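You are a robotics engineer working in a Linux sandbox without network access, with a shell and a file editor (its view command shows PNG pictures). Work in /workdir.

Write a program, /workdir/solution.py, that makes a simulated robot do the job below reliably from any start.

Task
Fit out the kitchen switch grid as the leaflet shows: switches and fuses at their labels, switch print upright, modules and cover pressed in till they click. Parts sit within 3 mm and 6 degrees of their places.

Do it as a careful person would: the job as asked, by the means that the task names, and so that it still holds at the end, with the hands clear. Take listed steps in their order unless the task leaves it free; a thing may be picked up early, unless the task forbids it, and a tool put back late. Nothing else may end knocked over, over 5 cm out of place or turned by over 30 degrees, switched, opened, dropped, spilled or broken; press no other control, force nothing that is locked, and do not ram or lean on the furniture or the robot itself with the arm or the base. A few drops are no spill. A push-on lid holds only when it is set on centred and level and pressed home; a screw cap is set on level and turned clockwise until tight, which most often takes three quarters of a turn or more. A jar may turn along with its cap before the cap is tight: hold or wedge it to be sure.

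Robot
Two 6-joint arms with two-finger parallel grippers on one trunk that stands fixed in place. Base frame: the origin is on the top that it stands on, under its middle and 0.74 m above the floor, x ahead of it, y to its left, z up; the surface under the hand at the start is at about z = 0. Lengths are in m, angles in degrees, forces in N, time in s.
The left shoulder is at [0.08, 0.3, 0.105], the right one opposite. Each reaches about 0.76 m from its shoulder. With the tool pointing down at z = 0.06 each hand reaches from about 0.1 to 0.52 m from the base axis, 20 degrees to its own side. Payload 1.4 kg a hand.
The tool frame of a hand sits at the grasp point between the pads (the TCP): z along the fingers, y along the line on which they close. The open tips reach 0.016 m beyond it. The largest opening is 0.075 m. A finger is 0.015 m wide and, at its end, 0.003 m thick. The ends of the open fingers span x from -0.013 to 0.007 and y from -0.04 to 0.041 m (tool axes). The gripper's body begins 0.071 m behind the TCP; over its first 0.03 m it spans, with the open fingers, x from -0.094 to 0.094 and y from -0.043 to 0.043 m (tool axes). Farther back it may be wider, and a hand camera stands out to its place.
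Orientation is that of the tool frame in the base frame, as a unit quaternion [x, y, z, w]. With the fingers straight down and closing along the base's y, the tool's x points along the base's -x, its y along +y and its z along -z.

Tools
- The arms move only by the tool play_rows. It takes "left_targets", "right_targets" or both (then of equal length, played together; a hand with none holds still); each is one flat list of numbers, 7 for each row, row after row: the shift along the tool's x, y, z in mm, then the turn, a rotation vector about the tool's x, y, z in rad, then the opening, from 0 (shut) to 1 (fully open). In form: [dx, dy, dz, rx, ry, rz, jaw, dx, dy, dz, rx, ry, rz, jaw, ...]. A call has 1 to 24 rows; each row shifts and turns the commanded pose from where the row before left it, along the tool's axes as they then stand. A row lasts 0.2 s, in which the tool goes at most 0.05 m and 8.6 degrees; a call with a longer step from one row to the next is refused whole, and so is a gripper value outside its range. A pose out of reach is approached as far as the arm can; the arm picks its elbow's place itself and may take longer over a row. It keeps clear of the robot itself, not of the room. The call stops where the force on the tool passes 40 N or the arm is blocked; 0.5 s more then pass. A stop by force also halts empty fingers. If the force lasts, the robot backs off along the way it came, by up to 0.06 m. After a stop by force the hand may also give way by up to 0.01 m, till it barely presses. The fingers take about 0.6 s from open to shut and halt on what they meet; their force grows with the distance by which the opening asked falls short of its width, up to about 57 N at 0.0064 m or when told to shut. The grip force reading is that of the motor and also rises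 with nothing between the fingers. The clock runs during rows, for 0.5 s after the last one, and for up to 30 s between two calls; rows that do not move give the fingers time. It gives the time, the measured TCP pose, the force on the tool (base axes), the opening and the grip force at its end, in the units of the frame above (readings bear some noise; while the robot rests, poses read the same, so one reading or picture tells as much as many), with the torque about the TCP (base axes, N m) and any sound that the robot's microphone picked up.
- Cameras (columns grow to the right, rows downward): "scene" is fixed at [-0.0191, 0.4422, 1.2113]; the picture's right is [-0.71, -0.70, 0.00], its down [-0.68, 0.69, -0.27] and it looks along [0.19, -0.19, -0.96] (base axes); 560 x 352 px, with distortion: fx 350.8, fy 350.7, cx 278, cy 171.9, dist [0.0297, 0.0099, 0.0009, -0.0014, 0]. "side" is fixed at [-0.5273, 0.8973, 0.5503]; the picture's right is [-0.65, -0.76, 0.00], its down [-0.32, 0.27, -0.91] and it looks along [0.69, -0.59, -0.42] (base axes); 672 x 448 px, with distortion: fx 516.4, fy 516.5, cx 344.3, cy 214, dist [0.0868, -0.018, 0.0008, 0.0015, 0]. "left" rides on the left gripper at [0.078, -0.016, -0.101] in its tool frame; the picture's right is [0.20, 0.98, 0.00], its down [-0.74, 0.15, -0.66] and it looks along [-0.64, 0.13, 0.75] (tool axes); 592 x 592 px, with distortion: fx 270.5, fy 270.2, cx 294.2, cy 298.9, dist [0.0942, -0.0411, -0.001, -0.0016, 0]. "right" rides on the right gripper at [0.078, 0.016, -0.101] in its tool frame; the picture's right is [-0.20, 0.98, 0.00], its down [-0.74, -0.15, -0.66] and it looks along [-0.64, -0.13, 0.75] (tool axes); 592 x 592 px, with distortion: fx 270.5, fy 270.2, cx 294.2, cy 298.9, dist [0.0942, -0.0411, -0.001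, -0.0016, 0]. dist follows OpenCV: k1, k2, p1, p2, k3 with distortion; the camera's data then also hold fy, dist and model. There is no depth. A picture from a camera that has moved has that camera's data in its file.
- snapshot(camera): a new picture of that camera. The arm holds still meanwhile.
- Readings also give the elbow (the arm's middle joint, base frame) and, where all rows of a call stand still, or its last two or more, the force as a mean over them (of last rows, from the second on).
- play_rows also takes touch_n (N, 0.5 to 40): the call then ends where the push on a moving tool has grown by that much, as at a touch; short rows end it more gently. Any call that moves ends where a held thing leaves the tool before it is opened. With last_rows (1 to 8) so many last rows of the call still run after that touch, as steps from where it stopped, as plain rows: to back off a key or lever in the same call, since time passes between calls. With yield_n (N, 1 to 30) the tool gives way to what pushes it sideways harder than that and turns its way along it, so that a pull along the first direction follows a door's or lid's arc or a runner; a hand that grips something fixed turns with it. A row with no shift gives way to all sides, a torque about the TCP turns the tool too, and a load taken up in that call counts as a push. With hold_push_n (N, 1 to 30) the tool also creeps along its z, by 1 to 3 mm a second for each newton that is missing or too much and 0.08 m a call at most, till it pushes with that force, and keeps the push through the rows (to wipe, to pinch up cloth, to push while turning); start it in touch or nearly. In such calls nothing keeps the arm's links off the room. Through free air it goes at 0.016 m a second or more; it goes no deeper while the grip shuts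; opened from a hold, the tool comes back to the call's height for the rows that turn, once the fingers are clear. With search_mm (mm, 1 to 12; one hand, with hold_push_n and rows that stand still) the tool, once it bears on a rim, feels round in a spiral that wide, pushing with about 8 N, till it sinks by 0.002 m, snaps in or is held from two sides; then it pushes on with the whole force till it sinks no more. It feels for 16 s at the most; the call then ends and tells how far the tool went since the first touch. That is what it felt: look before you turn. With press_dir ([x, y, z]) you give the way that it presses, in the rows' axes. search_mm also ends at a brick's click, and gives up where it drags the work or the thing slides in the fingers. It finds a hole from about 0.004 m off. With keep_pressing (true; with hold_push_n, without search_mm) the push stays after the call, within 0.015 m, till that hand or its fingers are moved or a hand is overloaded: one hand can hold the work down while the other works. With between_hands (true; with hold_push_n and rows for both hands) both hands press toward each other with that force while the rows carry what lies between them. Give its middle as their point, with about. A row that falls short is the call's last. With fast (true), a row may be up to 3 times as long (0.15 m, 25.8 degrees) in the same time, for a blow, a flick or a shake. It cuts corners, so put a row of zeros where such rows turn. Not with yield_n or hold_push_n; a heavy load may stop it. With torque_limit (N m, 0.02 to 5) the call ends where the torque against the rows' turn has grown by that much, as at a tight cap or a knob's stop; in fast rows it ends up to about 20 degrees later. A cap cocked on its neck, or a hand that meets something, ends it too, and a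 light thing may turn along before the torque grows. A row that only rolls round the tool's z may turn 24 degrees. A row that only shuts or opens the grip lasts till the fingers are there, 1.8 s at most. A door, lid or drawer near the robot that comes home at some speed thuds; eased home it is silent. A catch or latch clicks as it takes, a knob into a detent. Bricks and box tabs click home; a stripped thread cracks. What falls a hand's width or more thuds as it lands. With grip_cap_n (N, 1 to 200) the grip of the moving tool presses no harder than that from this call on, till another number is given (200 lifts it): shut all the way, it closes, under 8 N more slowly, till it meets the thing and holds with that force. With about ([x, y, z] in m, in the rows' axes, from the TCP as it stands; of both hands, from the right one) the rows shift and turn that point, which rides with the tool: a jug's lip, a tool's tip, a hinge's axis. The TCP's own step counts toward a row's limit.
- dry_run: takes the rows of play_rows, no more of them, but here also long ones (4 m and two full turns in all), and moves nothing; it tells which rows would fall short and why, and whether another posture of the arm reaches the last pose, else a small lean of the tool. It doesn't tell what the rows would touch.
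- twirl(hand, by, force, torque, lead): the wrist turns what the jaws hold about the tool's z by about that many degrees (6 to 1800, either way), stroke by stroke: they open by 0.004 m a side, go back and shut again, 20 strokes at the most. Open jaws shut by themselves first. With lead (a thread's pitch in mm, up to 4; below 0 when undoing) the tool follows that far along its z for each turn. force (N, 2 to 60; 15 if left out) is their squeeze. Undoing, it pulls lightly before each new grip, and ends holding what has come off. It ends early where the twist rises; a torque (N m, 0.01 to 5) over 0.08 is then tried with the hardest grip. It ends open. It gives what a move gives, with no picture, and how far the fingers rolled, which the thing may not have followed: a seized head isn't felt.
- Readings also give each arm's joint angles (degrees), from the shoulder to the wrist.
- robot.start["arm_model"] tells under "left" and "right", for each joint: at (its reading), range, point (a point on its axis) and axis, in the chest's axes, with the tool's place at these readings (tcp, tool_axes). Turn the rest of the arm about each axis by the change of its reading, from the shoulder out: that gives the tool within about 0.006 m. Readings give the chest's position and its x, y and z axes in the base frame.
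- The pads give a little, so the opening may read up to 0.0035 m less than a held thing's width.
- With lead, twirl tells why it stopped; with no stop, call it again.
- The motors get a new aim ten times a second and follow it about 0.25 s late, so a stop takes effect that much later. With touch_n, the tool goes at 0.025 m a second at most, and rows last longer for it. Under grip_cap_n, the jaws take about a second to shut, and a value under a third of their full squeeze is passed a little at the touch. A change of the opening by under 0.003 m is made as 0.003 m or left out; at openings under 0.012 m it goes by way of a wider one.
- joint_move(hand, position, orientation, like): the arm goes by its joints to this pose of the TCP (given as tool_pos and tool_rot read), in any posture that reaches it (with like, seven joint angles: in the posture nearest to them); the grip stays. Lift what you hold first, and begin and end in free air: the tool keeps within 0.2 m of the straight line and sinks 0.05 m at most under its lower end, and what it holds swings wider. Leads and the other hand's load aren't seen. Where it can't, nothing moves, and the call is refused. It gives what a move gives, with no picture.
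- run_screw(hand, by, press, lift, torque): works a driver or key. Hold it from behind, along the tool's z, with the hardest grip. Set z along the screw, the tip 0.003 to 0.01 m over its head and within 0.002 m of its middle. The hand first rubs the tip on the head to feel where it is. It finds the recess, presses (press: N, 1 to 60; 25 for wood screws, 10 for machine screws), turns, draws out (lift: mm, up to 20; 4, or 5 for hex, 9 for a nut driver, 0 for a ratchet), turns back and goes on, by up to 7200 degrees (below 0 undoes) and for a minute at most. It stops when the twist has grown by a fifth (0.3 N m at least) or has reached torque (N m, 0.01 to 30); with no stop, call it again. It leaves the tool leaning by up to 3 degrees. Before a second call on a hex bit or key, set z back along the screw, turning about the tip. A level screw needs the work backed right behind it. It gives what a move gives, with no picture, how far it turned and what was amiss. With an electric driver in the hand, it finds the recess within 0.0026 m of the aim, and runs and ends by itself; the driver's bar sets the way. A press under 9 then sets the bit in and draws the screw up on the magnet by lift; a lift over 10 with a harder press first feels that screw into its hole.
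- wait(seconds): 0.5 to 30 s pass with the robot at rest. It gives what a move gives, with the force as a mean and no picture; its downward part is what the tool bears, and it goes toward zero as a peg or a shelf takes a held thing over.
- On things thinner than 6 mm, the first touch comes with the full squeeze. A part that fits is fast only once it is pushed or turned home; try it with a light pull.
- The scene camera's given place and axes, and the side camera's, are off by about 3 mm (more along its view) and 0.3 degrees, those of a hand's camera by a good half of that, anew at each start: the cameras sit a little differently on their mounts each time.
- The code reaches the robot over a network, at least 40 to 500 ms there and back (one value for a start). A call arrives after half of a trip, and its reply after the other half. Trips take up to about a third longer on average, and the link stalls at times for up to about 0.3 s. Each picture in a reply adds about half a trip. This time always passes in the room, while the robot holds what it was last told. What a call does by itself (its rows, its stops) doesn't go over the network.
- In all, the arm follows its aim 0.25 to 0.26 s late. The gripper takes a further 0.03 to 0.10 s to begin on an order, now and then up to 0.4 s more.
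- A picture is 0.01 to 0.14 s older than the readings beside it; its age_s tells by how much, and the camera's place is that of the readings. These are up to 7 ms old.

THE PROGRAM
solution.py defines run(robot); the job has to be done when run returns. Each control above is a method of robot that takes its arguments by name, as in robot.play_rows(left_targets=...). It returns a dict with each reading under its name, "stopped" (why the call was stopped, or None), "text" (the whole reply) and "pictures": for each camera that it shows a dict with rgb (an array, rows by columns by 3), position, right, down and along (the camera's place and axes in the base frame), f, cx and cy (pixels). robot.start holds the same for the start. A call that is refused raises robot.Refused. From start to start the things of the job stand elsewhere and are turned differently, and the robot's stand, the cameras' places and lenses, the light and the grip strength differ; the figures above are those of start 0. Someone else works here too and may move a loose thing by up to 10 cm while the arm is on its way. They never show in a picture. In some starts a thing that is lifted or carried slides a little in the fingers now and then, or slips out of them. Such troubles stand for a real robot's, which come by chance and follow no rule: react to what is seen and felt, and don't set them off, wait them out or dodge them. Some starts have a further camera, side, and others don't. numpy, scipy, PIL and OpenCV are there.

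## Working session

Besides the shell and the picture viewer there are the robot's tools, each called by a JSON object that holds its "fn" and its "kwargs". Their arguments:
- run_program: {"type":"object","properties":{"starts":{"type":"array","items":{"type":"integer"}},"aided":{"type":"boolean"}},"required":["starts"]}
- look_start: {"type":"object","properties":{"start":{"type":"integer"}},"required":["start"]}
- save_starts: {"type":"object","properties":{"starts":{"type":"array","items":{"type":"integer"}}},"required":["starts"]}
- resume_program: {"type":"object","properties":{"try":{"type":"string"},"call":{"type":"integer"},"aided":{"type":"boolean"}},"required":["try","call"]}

Start 0 reads:
t: 0.0
left_tool_pos: [0.3963, 0.2963, 0.1316]
left_tool_rot: [-0.002, 1.0, -0.004, -0.003]
left_contact_force: [-0.6, 0.5, 0.1]
left_wrist_torque: [0.01, 0.0, 0.01]
left_opening: 0.075
left_finger_force: 0.1
left_joint angles: [0.4, 24.9, 0.0, 72.7, 82.8, 89.6, 0.6]
left_elbow: [0.1909, 0.299, 0.3441]
right_tool_pos: [0.3933, -0.2959, 0.1293]
right_tool_rot: [0.0, 1.0, 0.002, -0.01]
right_contact_force: [0.0, -0.2, 0.5]
right_wrist_torque: [-0.04, 0.05, -0.02]
right_opening: 0.075
right_finger_force: 0.1
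right_joint angles: [0.5, 24.9, 0.0, 73.4, 82.9, 89.7, 0.5]
right_elbow: [0.1909, -0.2988, 0.3451]
chest position: [0.0, 0.0001, 0.1051]
chest axes: [[1.0, 0.0, 0.0], [0.0, 1.0, 0.0], [0.0, 0.0, 1.0]]
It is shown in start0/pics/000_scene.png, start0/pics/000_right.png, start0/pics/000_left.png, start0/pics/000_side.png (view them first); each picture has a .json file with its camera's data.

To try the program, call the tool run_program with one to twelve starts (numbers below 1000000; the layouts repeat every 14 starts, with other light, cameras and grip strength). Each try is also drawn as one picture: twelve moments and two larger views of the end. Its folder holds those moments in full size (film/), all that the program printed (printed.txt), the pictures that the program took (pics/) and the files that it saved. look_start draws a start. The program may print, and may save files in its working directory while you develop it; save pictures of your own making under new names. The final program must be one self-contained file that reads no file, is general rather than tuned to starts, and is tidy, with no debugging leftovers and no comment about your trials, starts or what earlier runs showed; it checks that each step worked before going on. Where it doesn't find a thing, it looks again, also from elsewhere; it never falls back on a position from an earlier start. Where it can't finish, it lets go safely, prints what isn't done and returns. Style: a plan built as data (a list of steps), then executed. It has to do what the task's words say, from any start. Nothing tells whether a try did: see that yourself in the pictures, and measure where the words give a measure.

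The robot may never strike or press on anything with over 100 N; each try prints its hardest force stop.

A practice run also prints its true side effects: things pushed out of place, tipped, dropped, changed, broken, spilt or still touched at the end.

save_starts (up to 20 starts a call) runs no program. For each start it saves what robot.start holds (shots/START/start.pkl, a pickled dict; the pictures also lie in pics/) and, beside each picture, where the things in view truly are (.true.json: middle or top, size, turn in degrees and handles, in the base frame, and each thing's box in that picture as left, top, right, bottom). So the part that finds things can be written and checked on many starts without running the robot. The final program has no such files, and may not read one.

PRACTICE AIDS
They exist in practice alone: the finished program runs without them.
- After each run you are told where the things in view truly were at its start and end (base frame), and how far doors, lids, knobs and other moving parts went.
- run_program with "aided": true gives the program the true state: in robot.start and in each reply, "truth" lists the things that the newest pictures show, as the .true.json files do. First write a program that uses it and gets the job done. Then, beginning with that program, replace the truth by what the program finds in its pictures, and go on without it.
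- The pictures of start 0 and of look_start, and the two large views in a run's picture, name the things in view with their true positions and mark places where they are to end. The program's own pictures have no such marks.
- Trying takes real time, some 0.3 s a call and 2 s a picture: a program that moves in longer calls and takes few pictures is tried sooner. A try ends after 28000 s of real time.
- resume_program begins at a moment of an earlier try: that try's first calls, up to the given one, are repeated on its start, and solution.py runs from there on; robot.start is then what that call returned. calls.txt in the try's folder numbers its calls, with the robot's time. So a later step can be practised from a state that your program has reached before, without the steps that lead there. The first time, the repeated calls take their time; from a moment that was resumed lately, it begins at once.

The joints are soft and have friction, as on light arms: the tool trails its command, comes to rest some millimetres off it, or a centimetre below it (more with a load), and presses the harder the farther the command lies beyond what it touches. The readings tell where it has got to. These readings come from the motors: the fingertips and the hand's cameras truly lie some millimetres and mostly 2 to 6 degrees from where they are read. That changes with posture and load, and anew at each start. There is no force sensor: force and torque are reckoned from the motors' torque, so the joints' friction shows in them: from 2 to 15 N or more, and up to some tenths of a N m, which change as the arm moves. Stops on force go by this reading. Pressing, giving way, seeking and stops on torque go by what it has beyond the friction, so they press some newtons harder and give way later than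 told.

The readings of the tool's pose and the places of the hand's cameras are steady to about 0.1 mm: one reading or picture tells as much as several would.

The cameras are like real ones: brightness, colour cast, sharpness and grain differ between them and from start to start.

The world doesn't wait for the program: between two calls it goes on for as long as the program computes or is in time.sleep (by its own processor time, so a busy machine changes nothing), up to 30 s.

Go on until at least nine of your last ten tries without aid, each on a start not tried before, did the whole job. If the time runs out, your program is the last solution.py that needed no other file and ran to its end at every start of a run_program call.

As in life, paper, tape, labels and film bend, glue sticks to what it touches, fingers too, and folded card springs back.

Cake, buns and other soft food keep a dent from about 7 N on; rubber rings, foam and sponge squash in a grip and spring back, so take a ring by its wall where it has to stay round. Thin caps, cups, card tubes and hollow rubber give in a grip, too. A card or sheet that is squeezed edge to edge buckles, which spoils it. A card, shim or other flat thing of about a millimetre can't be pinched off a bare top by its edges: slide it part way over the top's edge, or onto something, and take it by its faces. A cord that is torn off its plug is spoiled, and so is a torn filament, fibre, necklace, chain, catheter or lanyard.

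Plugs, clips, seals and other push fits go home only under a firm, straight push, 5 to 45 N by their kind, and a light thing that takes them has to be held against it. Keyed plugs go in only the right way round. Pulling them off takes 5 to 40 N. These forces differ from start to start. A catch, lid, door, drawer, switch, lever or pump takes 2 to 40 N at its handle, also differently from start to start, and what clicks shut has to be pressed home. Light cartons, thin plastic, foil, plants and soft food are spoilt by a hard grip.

```bash
cd /workdir; ls -laR . | head -50; for f in start0/pics/*.json; do echo $f; cat $f; echo; done; nproc; free -g; python3 -V; pip list 2>/dev/null
```

```text
.:
total 16
drwxr-xr-x  4 agent agent 4096 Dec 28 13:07 .
drwxr-xr-x 22 root  root  4096 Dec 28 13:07 ..
drwxr-xr-x  2 agent agent 4096 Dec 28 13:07 pics
drwxr-xr-x  3 agent agent 4096 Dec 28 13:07 start0

./pics:
total 8
drwxr-xr-x 2 agent agent 4096 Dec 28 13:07 .
drwxr-xr-x 4 agent agent 4096 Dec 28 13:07 ..

./start0:
total 12
drwxr-xr-x 3 agent agent 4096 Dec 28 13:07 .
drwxr-xr-x 4 agent agent 4096 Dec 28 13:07 ..
drwxr-xr-x 2 agent agent 4096 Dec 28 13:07 pics

./start0/pics:
total 1540
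drwxr-xr-x 2 agent agent   4096 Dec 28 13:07 .
drwxr-xr-x 3 agent agent   4096 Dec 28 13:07 ..
-rw-r--r-- 1 agent agent    277 Jan  1  1970 000_left.json
-rw-r--r-- 1 agent agent 437097 Jan  1  1970 000_left.png
-rw-r--r-- 1 agent agent    279 Jan  1  1970 000_right.json
-rw-r--r-- 1 agent agent 340207 Jan  1  1970 000_right.png
-rw-r--r-- 1 agent agent    278 Jan  1  1970 000_scene.json
-rw-r--r-- 1 agent agent 318284 Jan  1  1970 000_scene.png
-rw-r--r-- 1 agent agent    277 Jan  1  1970 000_side.json
-rw-r--r-- 1 agent agent 447698 Jan  1  1970 000_side.png
start0/pics/000_left.json
{"position": [0.3194, 0.281, 0.2333], "right": [-0.2057, 0.9786, -0.0059], "down": [0.7422, 0.1599, 0.6508], "along": [0.6378, 0.1295, -0.7592], "f": 270.5, "cx": 294.2, "cy": 298.9, "fy": 270.2, "dist": [0.0942, -0.0411, -0.001, -0.0016, 0], "model": "radial", "age_s": 0.043}
start0/pics/000_right.json
{"position": [0.3175, -0.2804, 0.2315], "right": [0.2044, 0.9789, 0.0005], "down": [0.7512, -0.1572, 0.6411], "along": [0.6276, -0.1307, -0.7675], "f": 270.5, "cx": 294.2, "cy": 298.9, "fy": 270.2, "dist": [0.0942, -0.0411, -0.001, -0.0016, 0], "model": "radial", "age_s": 0.041}
start0/pics/000_scene.json
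{"position": [-0.0191, 0.4422, 1.2113], "right": [-0.7133, -0.7009, 0.0], "down": [-0.6757, 0.6876, -0.2657], "along": [0.1862, -0.1895, -0.9641], "f": 350.8, "cx": 278.0, "cy": 171.9, "fy": 350.7, "dist": [0.0297, 0.0099, 0.0009, -0.0014, 0], "model": "radial", "age_s": 0.074}
start0/pics/000_side.json
{"position": [-0.5273, 0.8973, 0.5503], "right": [-0.6494, -0.7604, 0.0], "down": [-0.3164, 0.2702, -0.9093], "along": [0.6915, -0.5905, -0.4161], "f": 516.4, "cx": 344.3, "cy": 214.0, "fy": 516.5, "dist": [0.0868, -0.018, 0.0008, 0.0015, 0], "model": "radial", "age_s": 0.069}
2
               total        used        free      shared  buff/cache   available
Mem:               3           0           3           0           0           3
Swap:              0           0           0
Python 3.13.15
```

View /workdir/start0/pics/000_scene.png

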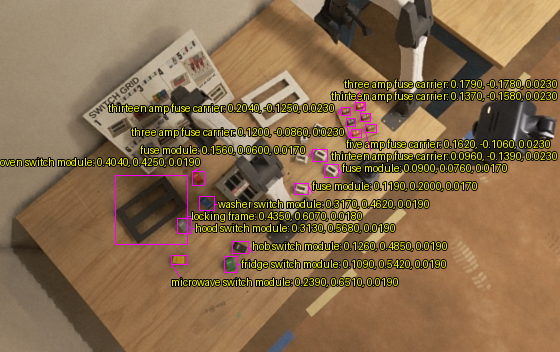

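View /workdir/start0/pics/000_right.png

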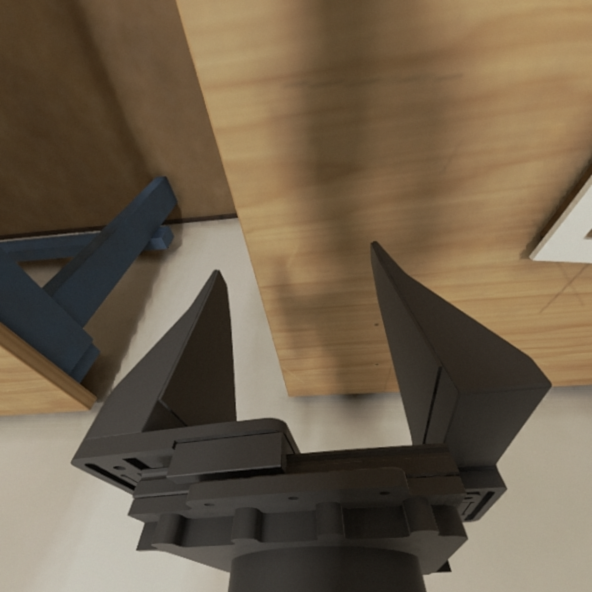

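View /workdir/start0/pics/000_left.png

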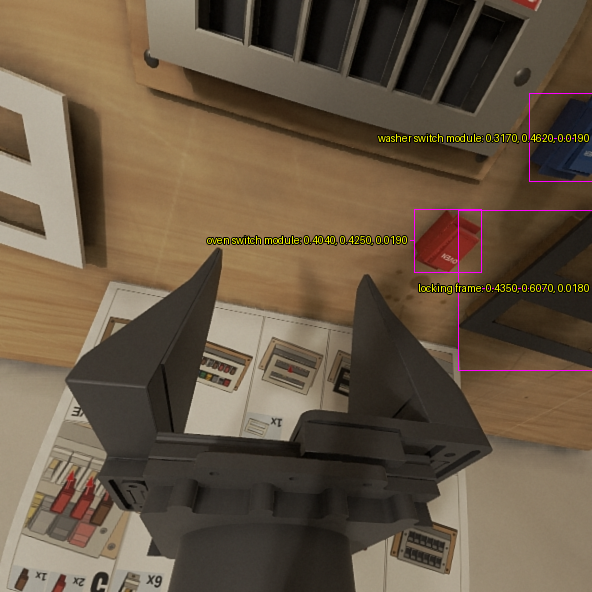

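View /workdir/start0/pics/000_side.png

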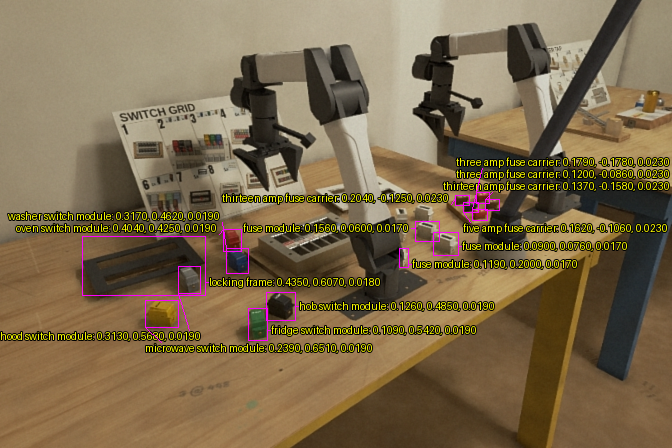

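{"fn": "save_starts", "kwargs": {"starts": [0,1,2,3,4,5,6,7,8,9,10,11,12,13]}}

```text
shots/0: start.pkl, pics/000_scene.true.json, pics/000_right.true.json, pics/000_left.true.json, pics/000_side.true.json
shots/1: start.pkl, pics/000_scene.true.json, pics/000_right.true.json, pics/000_left.true.json, pics/000_side.true.json
shots/2: start.pkl, pics/000_scene.true.json, pics/000_right.true.json, pics/000_left.true.json, pics/000_side.true.json
shots/3: start.pkl, pics/000_scene.true.json, pics/000_right.true.json, pics/000_left.true.json, pics/000_side.true.json
shots/4: start.pkl, pics/000_scene.true.json, pics/000_right.true.json, pics/000_left.true.json, pics/000_side.true.json
shots/5: start.pkl, pics/000_scene.true.json, pics/000_right.true.json, pics/000_left.true.json, pics/000_side.true.json
shots/6: start.pkl, pics/000_scene.true.json, pics/000_right.true.json, pics/000_left.true.json, pics/000_side.true.json
shots/7: start.pkl, pics/000_scene.true.json, pics/000_right.true.json, pics/000_left.true.json, pics/000_side.true.json
shots/8: start.pkl, pics/000_scene.true.json, pics/000_right.true.json, pics/000_left.true.json, pics/000_side.true.json
shots/9: start.pkl, pics/000_scene.true.json, pics/000_right.true.json, pics/000_left.true.json, pics/000_side.true.json
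shots/10: start.pkl, pics/000_scene.true.json, pics/000_right.true.json, pics/000_left.true.json, pics/000_side.true.json
shots/11: start.pkl, pics/000_scene.true.json, pics/000_right.true.json, pics/000_left.true.json, pics/000_side.true.json
shots/12: start.pkl, pics/000_scene.true.json, pics/000_right.true.json, pics/000_left.true.json, pics/000_side.true.json
shots/13: start.pkl, pics/000_scene.true.json, pics/000_right.true.json, pics/000_left.true.json, pics/000_side.true.json
```

```bash
cd /workdir; ls -R shots/0 shots/1; cat shots/0/pics/000_scene.true.json; echo; python3 -c "
import pickle
d=pickle.load(open('shots/0/start.pkl','rb'))
for k,v in d.items():
    if k=='pictures':
        for c,p in v.items(): print(c,{a:(b.shape if a=='rgb' else b) for a,b in p.items()})
    else: print(k,v)
"; python3 -c "
import numpy, scipy, cv2, PIL; print(numpy.__version__, scipy.__version__, cv2.__version__, PIL.__version__)
import importlib
for m in ['matplotlib','sklearn','torch','skimage','numba','mujoco']:
    try: importlib.import_module(m); print(m,'ok')
    except Exception as e: print(m,'no')
"; which gcc g++ cc; fc-list | head
```

```text
shots/0:
pics
start.pkl

shots/0/pics:
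000_left.json
000_left.png
000_left.true.json
000_right.json
000_right.png
000_right.true.json
000_scene.json
000_scene.png
000_scene.true.json
000_side.json
000_side.png
000_side.true.json

shots/1:
pics
start.pkl

shots/1/pics:
000_left.json
000_left.png
000_left.true.json
000_right.json
000_right.png
000_right.true.json
000_scene.json
000_scene.png
000_scene.true.json
000_side.json
000_side.png
000_side.true.json
{"time_s": 0.0, "things": [{"name": "thirteen amp fuse carrier", "centre": [0.137, -0.158, 0.023], "size": [0.016, 0.031, 0.03], "yaw": 155.0, "tilt": 0, "foot_top_z": [0.008, 0.038], "box": [360, 113, 370, 121]}, {"name": "three amp fuse carrier", "centre": [0.12, -0.086, 0.023], "size": [0.016, 0.031, 0.03], "yaw": 155.0, "tilt": 0, "foot_top_z": [0.008, 0.038], "box": [351, 129, 361, 137]}, {"name": "three amp fuse carrier", "centre": [0.179, -0.178, 0.023], "size": [0.016, 0.031, 0.03], "yaw": 155.0, "tilt": 0, "foot_top_z": [0.008, 0.038], "box": [355, 102, 365, 110]}, {"name": "thirteen amp fuse carrier", "centre": [0.204, -0.125, 0.023], "size": [0.016, 0.031, 0.03], "yaw": 155.0, "tilt": 0, "foot_top_z": [0.008, 0.038], "box": [341, 107, 350, 115]}, {"name": "five amp fuse carrier", "centre": [0.162, -0.106, 0.023], "size": [0.016, 0.031, 0.03], "yaw": 155.0, "tilt": 0, "foot_top_z": [0.008, 0.038], "box": [346, 118, 355, 126]}, {"name": "thirteen amp fuse carrier", "centre": [0.096, -0.139, 0.023], "size": [0.016, 0.031, 0.03], "yaw": 155.0, "tilt": 0, "foot_top_z": [0.008, 0.038], "box": [365, 124, 376, 132]}, {"name": "locking frame", "centre": [0.435, 0.607, 0.018], "size": [0.2, 0.142, 0.004], "yaw": -96.0, "tilt": 0, "foot_top_z": [0.016, 0.02], "box": [115, 175, 187, 244]}, {"name": "oven switch module", "centre": [0.404, 0.425, 0.019], "size":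 [0.025, 0.046, 0.038], "yaw": -103.0, "tilt": 0, "foot_top_z": [0.0, 0.039], "box": [192, 171, 204, 185]}, {"name": "hob switch module", "centre": [0.126, 0.485, 0.019], "size": [0.025, 0.046, 0.038], "yaw": -70.0, "tilt": 0, "foot_top_z": [0.0, 0.039], "box": [232, 241, 248, 253]}, {"name": "hood switch module", "centre": [0.313, 0.568, 0.019], "size": [0.025, 0.046, 0.038], "yaw": -93.0, "tilt": 0, "foot_top_z": [0.0, 0.039], "box": [177, 218, 191, 233]}, {"name": "microwave switch module", "centre": [0.239, 0.651, 0.019], "size": [0.025, 0.046, 0.038], "yaw": -51.0, "tilt": 0, "foot_top_z": [0.0, 0.039], "box": [171, 255, 187, 264]}, {"name": "fridge switch module", "centre": [0.109, 0.542, 0.019], "size": [0.025, 0.046, 0.038], "yaw": -113.0, "tilt": 0, "foot_top_z": [0.0, 0.039], "box": [224, 256, 237, 272]}, {"name": "washer switch module", "centre": [0.317, 0.462, 0.019], "size": [0.025, 0.046, 0.038], "yaw": -87.0, "tilt": 0, "foot_top_z": [0.0, 0.039], "box": [199, 196, 214, 210]}, {"name": "fuse module", "centre": [0.119, 0.2, 0.017], "size": [0.025, 0.046, 0.034], "yaw": -62.0, "tilt": 0, "foot_top_z": [0.0, 0.034], "box": [294, 183, 308, 194]}, {"name": "fuse module", "centre": [0.156, 0.06, 0.017], "size": [0.025, 0.046, 0.034], "yaw": -78.0, "tilt": 0, "foot_top_z": [0.0, 0.034], "box": [312, 149, 327, 161]}, {"name": "fuse module", "centre": [0.09, 0.076, 0.017], "size": [0.025, 0.046, 0.034], "yaw": -81.0, "tilt": 0, "foot_top_z": [0.0, 0.034], "box": [324, 164, 338, 177]}]}
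stopped None
text t: 0.0
left_tool_pos: [0.3963, 0.2963, 0.1316]
left_tool_rot: [-0.002, 1.0, -0.004, -0.003]
left_contact_force: [-0.6, 0.5, 0.1]
left_wrist_torque: [0.01, 0.0, 0.01]
left_opening: 0.075
left_finger_force: 0.1
left_joint angles: [0.4, 24.9, 0.0, 72.7, 82.8, 89.6, 0.6]
left_elbow: [0.1909, 0.299, 0.3441]
right_tool_pos: [0.3933, -0.2959, 0.1293]
right_tool_rot: [0.0, 1.0, 0.002, -0.01]
right_contact_force: [0.0, -0.2, 0.5]
right_wrist_torque: [-0.04, 0.05, -0.02]
right_opening: 0.075
right_finger_force: 0.1
right_joint angles: [0.5, 24.9, 0.0, 73.4, 82.9, 89.7, 0.5]
right_elbow: [0.1909, -0.2988, 0.3451]
chest position: [0.0, 0.0001, 0.1051]
chest axes: [[1.0, 0.0, 0.0], [0.0, 1.0, 0.0], [0.0, 0.0, 1.0]]
t 0.0
left_tool_pos [0.3963, 0.2963, 0.1316]
left_tool_rot [-0.002, 1.0, -0.004, -0.003]
left_contact_force [-0.6, 0.5, 0.1]
left_wrist_torque [0.01, 0.0, 0.01]
left_opening 0.075
left_finger_force 0.1
left_joint angles [0.4, 24.9, 0.0, 72.7, 82.8, 89.6, 0.6]
left_elbow [0.1909, 0.299, 0.3441]
right_tool_pos [0.3933, -0.2959, 0.1293]
right_tool_rot [0.0, 1.0, 0.002, -0.01]
right_contact_force [0.0, -0.2, 0.5]
right_wrist_torque [-0.04, 0.05, -0.02]
right_opening 0.075
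right_finger_force 0.1
right_joint angles [0.5, 24.9, 0.0, 73.4, 82.9, 89.7, 0.5]
right_elbow [0.1909, -0.2988, 0.3451]
chest position [0.0, 0.0001, 0.1051]
chest axes [[1.0, 0.0, 0.0], [0.0, 1.0, 0.0], [0.0, 0.0, 1.0]]
scene {'position': array([-0.0191,  0.4422,  1.2113]), 'right': array([-0.7133, -0.7009,  0.    ]), 'down': array([-0.6757,  0.6876, -0.2657]), 'along': array([ 0.1862, -0.1895, -0.9641]), 'f': 350.8, 'cx': 278.0, 'cy': 171.9, 'fy': 350.7, 'dist': array([ 0.0297,  0.0099,  0.0009, -0.0014,  0.    ]), 'model': 'radial', 'age_s': 0.074, 'rgb': (352, 560, 3)}
right {'position': array([ 0.3175, -0.2804,  0.2315]), 'right': array([2.044e-01, 9.789e-01, 5.000e-04]), 'down': array([ 0.7512, -0.1572,  0.6411]), 'along': array([ 0.6276, -0.1307, -0.7675]), 'f': 270.5, 'cx': 294.2, 'cy': 298.9, 'fy': 270.2, 'dist': array([ 0.0942, -0.0411, -0.001 , -0.0016,  0.    ]), 'model': 'radial', 'age_s': 0.041, 'rgb': (592, 592, 3)}
left {'position': array([0.3194, 0.281 , 0.2333]), 'right': array([-0.2057,  0.9786, -0.0059]), 'down': array([0.7422, 0.1599, 0.6508]), 'along': array([ 0.6378,  0.1295, -0.7592]), 'f': 270.5, 'cx': 294.2, 'cy': 298.9, 'fy': 270.2, 'dist': array([ 0.0942, -0.0411, -0.001 , -0.0016,  0.    ]), 'model': 'radial', 'age_s': 0.043, 'rgb': (592, 592, 3)}
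side {'position': array([-0.5273,  0.8973,  0.5503]), 'right': array([-0.6494, -0.7604,  0.    ]), 'down': array([-0.3164,  0.2702, -0.9093]), 'along': array([ 0.6915, -0.5905, -0.4161]), 'f': 516.4, 'cx': 344.3, 'cy': 214.0, 'fy': 516.5, 'dist': array([ 0.0868, -0.018 ,  0.0008,  0.0015,  0.    ]), 'model': 'radial', 'age_s': 0.069, 'rgb': (448, 672, 3)}
arm_model {'left': {'at': [0.38, 24.92, 0.0, 72.69, 82.79, 89.59, 0.58], 'range': [[-148.0, 173.0], [-88.0, 118.0], [0.0, 0.0], [2.0, 175.0], [-88.0, 88.0], [2.0, 178.0], [-118.0, 118.0]], 'point': [[0.06, 0.3, -0.0409], [0.08, 0.2998, 0.0], [0.08, 0.2998, 0.0], [0.1912, 0.2991, 0.2395], [0.442, 0.2975, 0.2665], [0.481, 0.2972, 0.1922], [0.4412, 0.2972, 0.1572]], 'axis': [[0.0, 0.0, -1.0], [0.0066, 1.0, 0.0], [0.0, 0.0, 0.0], [0.0066, 1.0, 0.0], [0.0066, 1.0, 0.0], [1.0, -0.0066, -0.007], [0.007, 0.0071, 1.0]], 'slides': [False, False, False, False, False, False, False], 'tcp': [0.3963, 0.2962, 0.0265], 'tool_axes': [[-1.0, -0.0036, 0.007], [-0.0036, 1.0, -0.007], [-0.007, -0.0071, -1.0]]}, 'right': {'at': [0.5, 24.86, 0.0, 73.44, 82.87, 89.72, 0.55], 'range': [[-148.0, 173.0], [-88.0, 118.0], [0.0, 0.0], [2.0, 175.0], [-88.0, 88.0], [2.0, 178.0], [-118.0, 118.0]], 'point': [[0.06, -0.3, -0.0409], [0.08, -0.2998, 0.0], [0.08, -0.2998, 0.0], [0.191, -0.2988, 0.2396], [0.4421, -0.2967, 0.2635], [0.4801, -0.2964, 0.1887], [0.4398, -0.2965, 0.1543]], 'axis': [[0.0, 0.0, 1.0], [-0.0086, 1.0, 0.0], [0.0, 0.0, 0.0], [-0.0086, 1.0, 0.0], [-0.0086, 1.0, 0.0], [-0.9998, -0.0086, 0.0205], [-0.0206, 0.0047, -0.9998]], 'slides': [False, False, False, False, False, False, False], 'tcp': [0.3932, -0.2959, 0.0242], 'tool_axes': [[-0.9998, 0.0009, 0.0206], [0.001, 1.0, 0.0047], [-0.0206, 0.0047, -0.9998]]}}
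2.3.5 1.16.1 4.12.0 12.3.0
matplotlib no
sklearn no
torch no
skimage no
numba no
mujoco okwhich: no gcc in (/usr/local/sbin:/usr/local/bin:/usr/sbin:/usr/bin:/sbin:/bin)
which: no g++ in (/usr/local/sbin:/usr/local/bin:/usr/sbin:/usr/bin:/sbin:/bin)
which: no cc in (/usr/local/sbin:/usr/local/bin:/usr/sbin:/usr/bin:/sbin:/bin)
bash: fc-list: command not found
```

```bash
cd /workdir; mkdir -p w; python3 -c "
import pickle,cv2,numpy as np
for s in range(14):
    d=pickle.load(open(f'shots/{s}/start.pkl','rb'))
    print(s,{c:(p['rgb'].shape,p['f'],np.round(p['position'],2).tolist()) for c,p in d['pictures'].items()}, d['left_tool_pos'], d['right_tool_pos'])
d=pickle.load(open(f'shots/0/start.pkl','rb'))
cv2.imwrite('w/a.png',cv2.resize(d['pictures']['scene']['rgb'][...,::-1],None,fx=3,fy=3,interpolation=cv2.INTER_CUBIC))
cv2.imwrite('w/b.png',cv2.resize(d['pictures']['side']['rgb'][60:380,50:550,::-1],None,fx=3,fy=3,interpolation=cv2.INTER_CUBIC))
"; for c in left right side; do python3 -c "
import json
for t in json.load(open('shots/0/pics/000_$c.true.json'))['things']: print('$c',t)"; done
```

```text
0 {'scene': ((352, 560, 3), 350.8, [-0.02, 0.44, 1.21]), 'right': ((592, 592, 3), 270.5, [0.32, -0.28, 0.23]), 'left': ((592, 592, 3), 270.5, [0.32, 0.28, 0.23]), 'side': ((448, 672, 3), 516.4, [-0.53, 0.9, 0.55])} [0.3963, 0.2963, 0.1316] [0.3933, -0.2959, 0.1293]
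1 {'scene': ((352, 560, 3), 414.3, [-0.13, 0.36, 1.14]), 'right': ((592, 592, 3), 270.5, [0.32, -0.28, 0.23]), 'left': ((592, 592, 3), 270.5, [0.32, 0.28, 0.22]), 'side': ((448, 672, 3), 547.9, [-0.44, 0.89, 0.51])} [0.3965, 0.2956, 0.1205] [0.3975, -0.2952, 0.1238]
2 {'scene': ((352, 560, 3), 403.9, [-0.06, 0.37, 1.14]), 'right': ((592, 592, 3), 270.5, [0.32, -0.28, 0.23]), 'left': ((592, 592, 3), 270.5, [0.32, 0.28, 0.22]), 'side': ((448, 672, 3), 616.7, [0.21, -0.84, 0.34])} [0.3967, 0.2957, 0.121] [0.3972, -0.2956, 0.1241]
3 {'scene': ((352, 560, 3), 337.6, [0.39, 0.16, 1.14]), 'right': ((592, 592, 3), 270.5, [0.32, -0.28, 0.23]), 'left': ((592, 592, 3), 270.5, [0.32, 0.28, 0.23]), 'side': ((448, 672, 3), 616.7, [-0.37, -1.22, 0.5])} [0.3975, 0.2959, 0.125] [0.3952, -0.2962, 0.1258]
4 {'scene': ((352, 560, 3), 273.4, [0.03, -0.41, 1.14]), 'right': ((592, 592, 3), 270.5, [0.32, -0.28, 0.23]), 'left': ((592, 592, 3), 270.5, [0.32, 0.28, 0.22]), 'side': ((448, 672, 3), 616.7, [-1.05, -1.92, 0.89])} [0.3967, 0.2957, 0.12] [0.3981, -0.2951, 0.1241]
5 {'scene': ((352, 560, 3), 438.9, [-0.2, 0.27, 1.15]), 'right': ((592, 592, 3), 270.5, [0.32, -0.28, 0.23]), 'left': ((592, 592, 3), 270.5, [0.32, 0.28, 0.22]), 'side': ((448, 672, 3), 548.3, [-0.38, 0.96, 0.59])} [0.3971, 0.2953, 0.1214] [0.3971, -0.2951, 0.1245]
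6 {'scene': ((352, 560, 3), 477.1, [-0.14, -0.31, 1.47]), 'right': ((592, 592, 3), 270.5, [0.32, -0.28, 0.23]), 'left': ((592, 592, 3), 270.5, [0.32, 0.28, 0.22]), 'side': ((448, 672, 3), 616.7, [-0.33, -0.99, 0.38])} [0.3959, 0.2958, 0.1207] [0.3964, -0.2958, 0.1245]
7 {'scene': ((352, 560, 3), 362.4, [0.01, 0.27, 1.18]), 'right': ((592, 592, 3), 270.5, [0.32, -0.28, 0.23]), 'left': ((592, 592, 3), 270.5, [0.32, 0.28, 0.23]), 'side': ((448, 672, 3), 616.7, [0.36, -0.77, 0.47])} [0.3976, 0.2952, 0.1246] [0.3969, -0.2957, 0.1264]
8 {'scene': ((352, 560, 3), 410.5, [0.04, -0.26, 1.16]), 'right': ((592, 592, 3), 270.5, [0.32, -0.28, 0.23]), 'left': ((592, 592, 3), 270.5, [0.32, 0.28, 0.22]), 'side': ((448, 672, 3), 616.7, [-0.2, -1.05, 0.44])} [0.3944, 0.2965, 0.1215] [0.3967, -0.296, 0.1241]
9 {'scene': ((352, 560, 3), 356.7, [0.07, 0.39, 1.1]), 'right': ((592, 592, 3), 270.5, [0.32, -0.28, 0.23]), 'left': ((592, 592, 3), 270.5, [0.32, 0.28, 0.22]), 'side': ((448, 672, 3), 554.3, [-0.39, 0.82, 0.37])} [0.3924, 0.296, 0.1218] [0.3967, -0.2957, 0.1244]
10 {'scene': ((352, 560, 3), 360.5, [0.03, 0.32, 1.25]), 'right': ((592, 592, 3), 270.5, [0.32, -0.28, 0.23]), 'left': ((592, 592, 3), 270.5, [0.32, 0.28, 0.22]), 'side': ((448, 672, 3), 572.8, [-0.3, -0.69, 0.48])} [0.3962, 0.2955, 0.1205] [0.3964, -0.2956, 0.124]
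11 {'scene': ((352, 560, 3), 393.4, [-0.02, 0.26, 1.22]), 'right': ((592, 592, 3), 270.5, [0.32, -0.28, 0.23]), 'left': ((592, 592, 3), 270.5, [0.32, 0.28, 0.22]), 'side': ((448, 672, 3), 616.7, [0.52, -1.15, 0.46])} [0.3987, 0.2959, 0.1203] [0.3968, -0.2957, 0.1242]
12 {'scene': ((352, 560, 3), 432.5, [0.1, 0.24, 1.26]), 'right': ((592, 592, 3), 270.5, [0.32, -0.28, 0.23]), 'left': ((592, 592, 3), 270.5, [0.32, 0.28, 0.22]), 'side': ((448, 672, 3), 533.6, [-0.52, 0.93, 0.4])} [0.3958, 0.2956, 0.121] [0.3963, -0.2953, 0.1239]
13 {'scene': ((352, 560, 3), 431.0, [-0.09, 0.05, 1.2]), 'right': ((592, 592, 3), 270.5, [0.32, -0.28, 0.23]), 'left': ((592, 592, 3), 270.5, [0.32, 0.28, 0.22]), 'side': ((448, 672, 3), 616.7, [0.37, -0.81, 0.5])} [0.396, 0.2951, 0.1206] [0.3975, -0.2959, 0.1244]
left {'name': 'thirteen amp fuse carrier', 'centre': [0.137, -0.158, 0.023], 'size': [0.016, 0.031, 0.03], 'yaw': 155.0, 'tilt': 0, 'foot_top_z': [0.008, 0.038]}
left {'name': 'three amp fuse carrier', 'centre': [0.12, -0.086, 0.023], 'size': [0.016, 0.031, 0.03], 'yaw': 155.0, 'tilt': 0, 'foot_top_z': [0.008, 0.038]}
left {'name': 'three amp fuse carrier', 'centre': [0.179, -0.178, 0.023], 'size': [0.016, 0.031, 0.03], 'yaw': 155.0, 'tilt': 0, 'foot_top_z': [0.008, 0.038]}
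left {'name': 'thirteen amp fuse carrier', 'centre': [0.204, -0.125, 0.023], 'size': [0.016, 0.031, 0.03], 'yaw': 155.0, 'tilt': 0, 'foot_top_z': [0.008, 0.038]}
left {'name': 'five amp fuse carrier', 'centre': [0.162, -0.106, 0.023], 'size': [0.016, 0.031, 0.03], 'yaw': 155.0, 'tilt': 0, 'foot_top_z': [0.008, 0.038]}
left {'name': 'thirteen amp fuse carrier', 'centre': [0.096, -0.139, 0.023], 'size': [0.016, 0.031, 0.03], 'yaw': 155.0, 'tilt': 0, 'foot_top_z': [0.008, 0.038]}
left {'name': 'locking frame', 'centre': [0.435, 0.607, 0.018], 'size': [0.2, 0.142, 0.004], 'yaw': -96.0, 'tilt': 0, 'foot_top_z': [0.016, 0.02], 'box': [458, 210, 641, 370]}
left {'name': 'oven switch module', 'centre': [0.404, 0.425, 0.019], 'size': [0.025, 0.046, 0.038], 'yaw': -103.0, 'tilt': 0, 'foot_top_z': [0.0, 0.039], 'box': [414, 209, 481, 272]}
left {'name': 'hob switch module', 'centre': [0.126, 0.485, 0.019], 'size': [0.025, 0.046, 0.038], 'yaw': -70.0, 'tilt': 0, 'foot_top_z': [0.0, 0.039]}
left {'name': 'hood switch module', 'centre': [0.313, 0.568, 0.019], 'size': [0.025, 0.046, 0.038], 'yaw': -93.0, 'tilt': 0, 'foot_top_z': [0.0, 0.039]}
left {'name': 'microwave switch module', 'centre': [0.239, 0.651, 0.019], 'size': [0.025, 0.046, 0.038], 'yaw': -51.0, 'tilt': 0, 'foot_top_z': [0.0, 0.039]}
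left {'name': 'fridge switch module', 'centre': [0.109, 0.542, 0.019], 'size': [0.025, 0.046, 0.038], 'yaw': -113.0, 'tilt': 0, 'foot_top_z': [0.0, 0.039]}
left {'name': 'washer switch module', 'centre': [0.317, 0.462, 0.019], 'size': [0.025, 0.046, 0.038], 'yaw': -87.0, 'tilt': 0, 'foot_top_z': [0.0, 0.039], 'box': [529, 93, 635, 181]}
left {'name': 'fuse module', 'centre': [0.119, 0.2, 0.017], 'size': [0.025, 0.046, 0.034], 'yaw': -62.0, 'tilt': 0, 'foot_top_z': [0.0, 0.034]}
left {'name': 'fuse module', 'centre': [0.156, 0.06, 0.017], 'size': [0.025, 0.046, 0.034], 'yaw': -78.0, 'tilt': 0, 'foot_top_z': [0.0, 0.034]}
left {'name': 'fuse module', 'centre': [0.09, 0.076, 0.017], 'size': [0.025, 0.046, 0.034], 'yaw': -81.0, 'tilt': 0, 'foot_top_z': [0.0, 0.034]}
right {'name': 'thirteen amp fuse carrier', 'centre': [0.137, -0.158, 0.023], 'size': [0.016, 0.031, 0.03], 'yaw': 155.0, 'tilt': 0, 'foot_top_z': [0.008, 0.038]}
right {'name': 'three amp fuse carrier', 'centre': [0.12, -0.086, 0.023], 'size': [0.016, 0.031, 0.03], 'yaw': 155.0, 'tilt': 0, 'foot_top_z': [0.008, 0.038]}
right {'name': 'three amp fuse carrier', 'centre': [0.179, -0.178, 0.023], 'size': [0.016, 0.031, 0.03], 'yaw': 155.0, 'tilt': 0, 'foot_top_z': [0.008, 0.038]}
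right {'name': 'thirteen amp fuse carrier', 'centre': [0.204, -0.125, 0.023], 'size': [0.016, 0.031, 0.03], 'yaw': 155.0, 'tilt': 0, 'foot_top_z': [0.008, 0.038]}
right {'name': 'five amp fuse carrier', 'centre': [0.162, -0.106, 0.023], 'size': [0.016, 0.031, 0.03], 'yaw': 155.0, 'tilt': 0, 'foot_top_z': [0.008, 0.038]}
right {'name': 'thirteen amp fuse carrier', 'centre': [0.096, -0.139, 0.023], 'size': [0.016, 0.031, 0.03], 'yaw': 155.0, 'tilt': 0, 'foot_top_z': [0.008, 0.038]}
right {'name': 'locking frame', 'centre': [0.435, 0.607, 0.018], 'size': [0.2, 0.142, 0.004], 'yaw': -96.0, 'tilt': 0, 'foot_top_z': [0.016, 0.02]}
right {'name': 'oven switch module', 'centre': [0.404, 0.425, 0.019], 'size': [0.025, 0.046, 0.038], 'yaw': -103.0, 'tilt': 0, 'foot_top_z': [0.0, 0.039]}
right {'name': 'hob switch module', 'centre': [0.126, 0.485, 0.019], 'size': [0.025, 0.046, 0.038], 'yaw': -70.0, 'tilt': 0, 'foot_top_z': [0.0, 0.039]}
right {'name': 'hood switch module', 'centre': [0.313, 0.568, 0.019], 'size': [0.025, 0.046, 0.038], 'yaw': -93.0, 'tilt': 0, 'foot_top_z': [0.0, 0.039]}
right {'name': 'microwave switch module', 'centre': [0.239, 0.651, 0.019], 'size': [0.025, 0.046, 0.038], 'yaw': -51.0, 'tilt': 0, 'foot_top_z': [0.0, 0.039]}
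right {'name': 'fridge switch module', 'centre': [0.109, 0.542, 0.019], 'size': [0.025, 0.046, 0.038], 'yaw': -113.0, 'tilt': 0, 'foot_top_z': [0.0, 0.039]}
right {'name': 'washer switch module', 'centre': [0.317, 0.462, 0.019], 'size': [0.025, 0.046, 0.038], 'yaw': -87.0, 'tilt': 0, 'foot_top_z': [0.0, 0.039]}
right {'name': 'fuse module', 'centre': [0.119, 0.2, 0.017], 'size': [0.025, 0.046, 0.034], 'yaw': -62.0, 'tilt': 0, 'foot_top_z': [0.0, 0.034]}
right {'name': 'fuse module', 'centre': [0.156, 0.06, 0.017], 'size': [0.025, 0.046, 0.034], 'yaw': -78.0, 'tilt': 0, 'foot_top_z': [0.0, 0.034]}
right {'name': 'fuse module', 'centre': [0.09, 0.076, 0.017], 'size': [0.025, 0.046, 0.034], 'yaw': -81.0, 'tilt': 0, 'foot_top_z': [0.0, 0.034]}
side {'name': 'thirteen amp fuse carrier', 'centre': [0.137, -0.158, 0.023], 'size': [0.016, 0.031, 0.03], 'yaw': 155.0, 'tilt': 0, 'foot_top_z': [0.008, 0.038], 'box': [485, 199, 499, 210]}
side {'name': 'three amp fuse carrier', 'centre': [0.12, -0.086, 0.023], 'size': [0.016, 0.031, 0.03], 'yaw': 155.0, 'tilt': 0, 'foot_top_z': [0.008, 0.038], 'box': [472, 209, 487, 220]}
side {'name': 'three amp fuse carrier', 'centre': [0.179, -0.178, 0.023], 'size': [0.016, 0.031, 0.03], 'yaw': 155.0, 'tilt': 0, 'foot_top_z': [0.008, 0.038], 'box': [476, 192, 489, 203]}
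side {'name': 'thirteen amp fuse carrier', 'centre': [0.204, -0.125, 0.023], 'size': [0.016, 0.031, 0.03], 'yaw': 155.0, 'tilt': 0, 'foot_top_z': [0.008, 0.038], 'box': [455, 195, 469, 205]}
side {'name': 'five amp fuse carrier', 'centre': [0.162, -0.106, 0.023], 'size': [0.016, 0.031, 0.03], 'yaw': 155.0, 'tilt': 0, 'foot_top_z': [0.008, 0.038], 'box': [463, 202, 478, 212]}
side {'name': 'thirteen amp fuse carrier', 'centre': [0.096, -0.139, 0.023], 'size': [0.016, 0.031, 0.03], 'yaw': 155.0, 'tilt': 0, 'foot_top_z': [0.008, 0.038]}
side {'name': 'locking frame', 'centre': [0.435, 0.607, 0.018], 'size': [0.2, 0.142, 0.004], 'yaw': -96.0, 'tilt': 0, 'foot_top_z': [0.016, 0.02], 'box': [82, 236, 205, 295]}
side {'name': 'oven switch module', 'centre': [0.404, 0.425, 0.019], 'size': [0.025, 0.046, 0.038], 'yaw': -103.0, 'tilt': 0, 'foot_top_z': [0.0, 0.039], 'box': [223, 229, 241, 251]}
side {'name': 'hob switch module', 'centre': [0.126, 0.485, 0.019], 'size': [0.025, 0.046, 0.038], 'yaw': -70.0, 'tilt': 0, 'foot_top_z': [0.0, 0.039], 'box': [266, 292, 295, 320]}
side {'name': 'hood switch module', 'centre': [0.313, 0.568, 0.019], 'size': [0.025, 0.046, 0.038], 'yaw': -93.0, 'tilt': 0, 'foot_top_z': [0.0, 0.039], 'box': [178, 266, 200, 293]}
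side {'name': 'microwave switch module', 'centre': [0.239, 0.651, 0.019], 'size': [0.025, 0.046, 0.038], 'yaw': -51.0, 'tilt': 0, 'foot_top_z': [0.0, 0.039], 'box': [145, 300, 178, 327]}
side {'name': 'fridge switch module', 'centre': [0.109, 0.542, 0.019], 'size': [0.025, 0.046, 0.038], 'yaw': -113.0, 'tilt': 0, 'foot_top_z': [0.0, 0.039], 'box': [248, 308, 267, 340]}
side {'name': 'washer switch module', 'centre': [0.317, 0.462, 0.019], 'size': [0.025, 0.046, 0.038], 'yaw': -87.0, 'tilt': 0, 'foot_top_z': [0.0, 0.039], 'box': [226, 248, 248, 273]}
side {'name': 'fuse module', 'centre': [0.119, 0.2, 0.017], 'size': [0.025, 0.046, 0.034], 'yaw': -62.0, 'tilt': 0, 'foot_top_z': [0.0, 0.034], 'box': [399, 248, 408, 267]}
side {'name': 'fuse module', 'centre': [0.156, 0.06, 0.017], 'size': [0.025, 0.046, 0.034], 'yaw': -78.0, 'tilt': 0, 'foot_top_z': [0.0, 0.034], 'box': [415, 221, 439, 241]}
side {'name': 'fuse module', 'centre': [0.09, 0.076, 0.017], 'size': [0.025, 0.046, 0.034], 'yaw': -81.0, 'tilt': 0, 'foot_top_z': [0.0, 0.034], 'box': [433, 232, 458, 255]}
```

View /workdir/w/a.png

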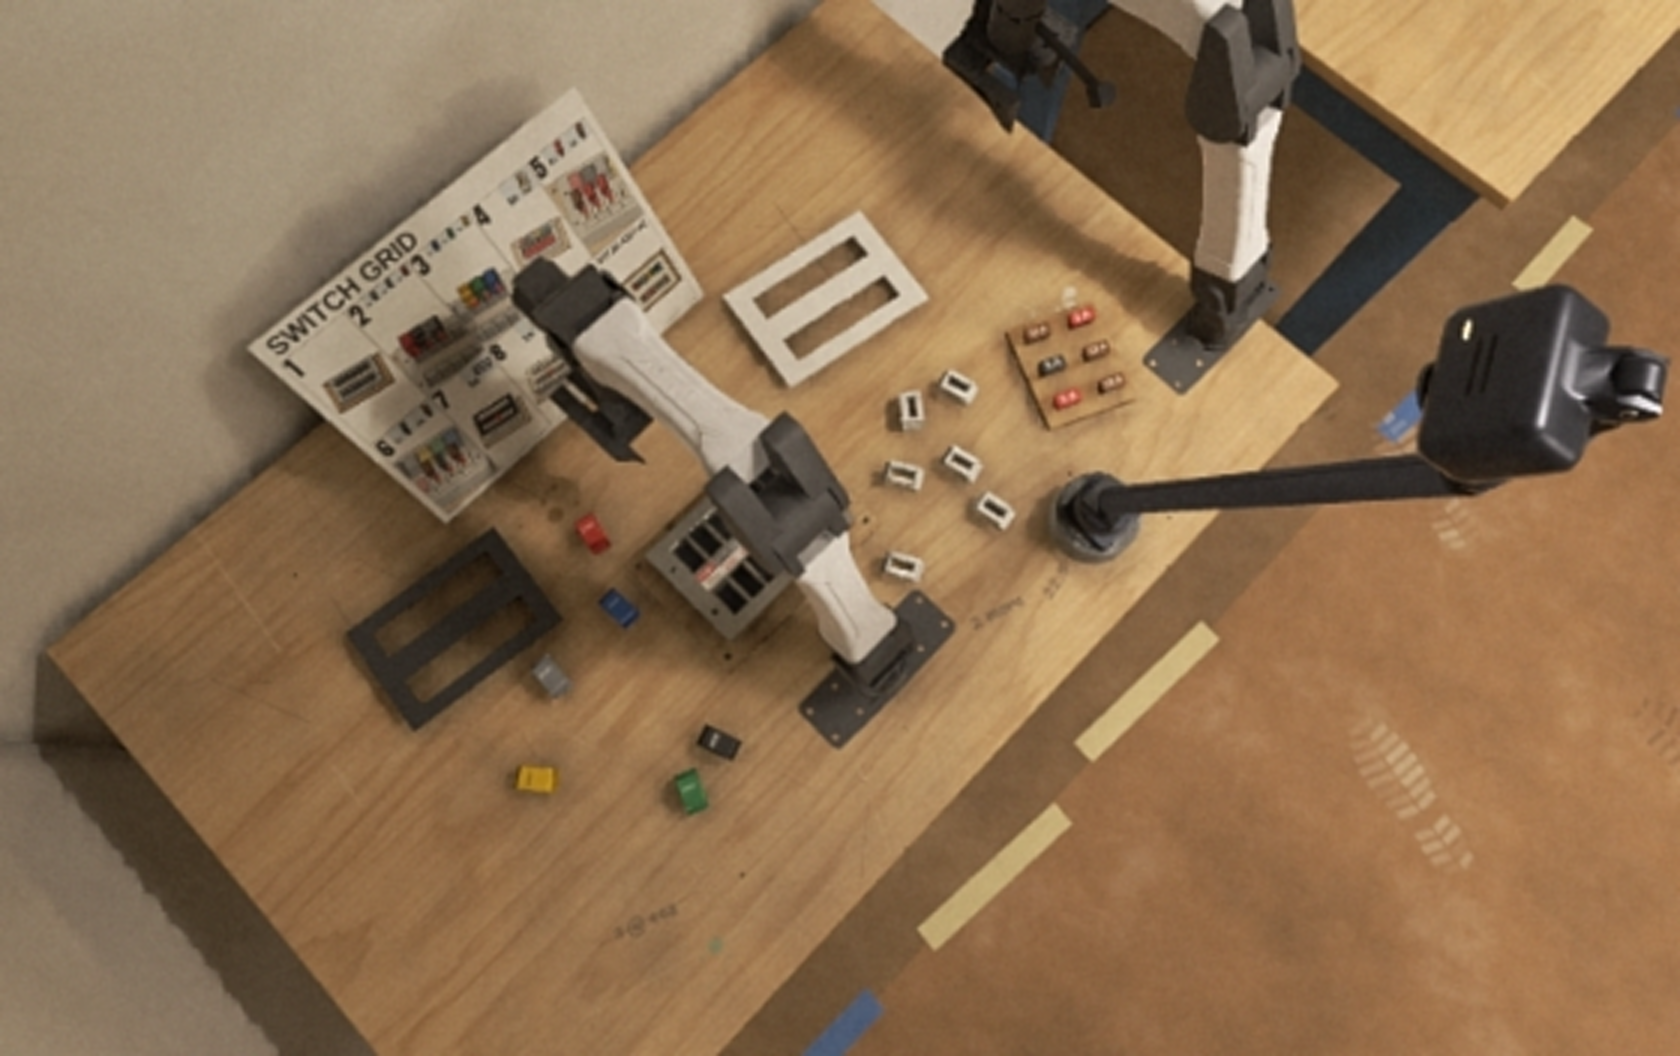

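View /workdir/w/b.png

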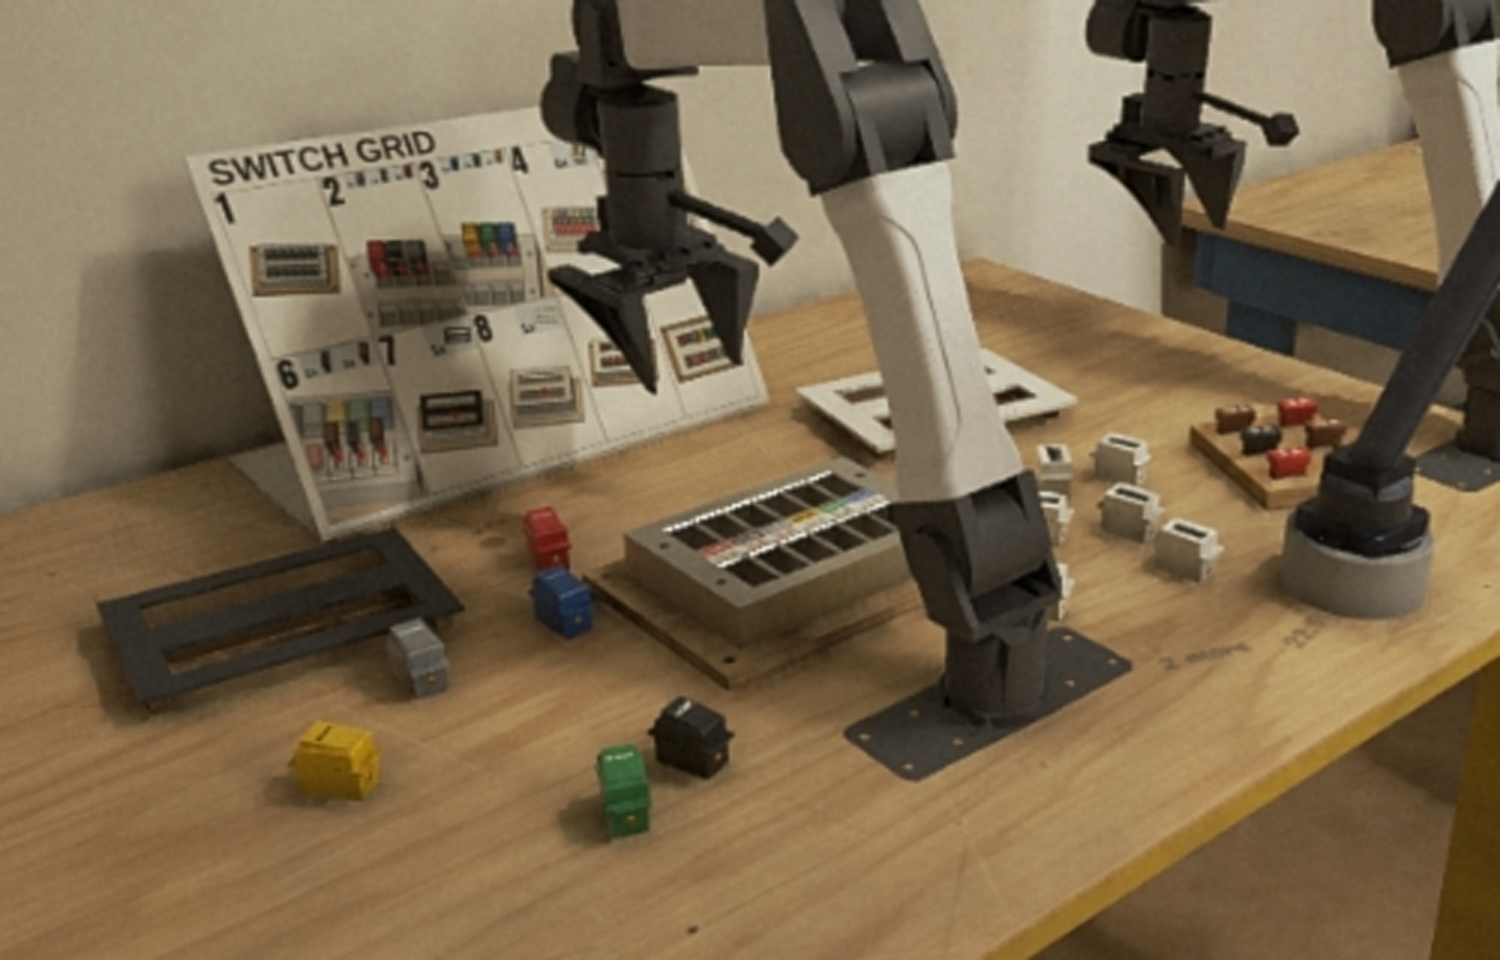

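```bash
cd /workdir; python3 -c "
import pickle,cv2,numpy as np
ims=[]
for s in range(14):
    d=pickle.load(open(f'shots/{s}/start.pkl','rb'))
    im=cv2.resize(d['pictures']['scene']['rgb'][...,::-1],None,fx=1.6,fy=1.6,interpolation=cv2.INTER_CUBIC)
    cv2.putText(im,str(s),(10,30),0,1,(0,0,255),2)
    ims.append(im)
ims+=[ims[0]*0]*4
for k in range(3):
    a=ims[k*6:k*6+6]
    cv2.imwrite(f'w/m{k}.png',np.vstack([np.hstack(a[0:2]),np.hstack(a[2:4]),np.hstack(a[4:6])]) if k<2 else np.hstack(a[0:2]))
"
```

```text
(no output)
```

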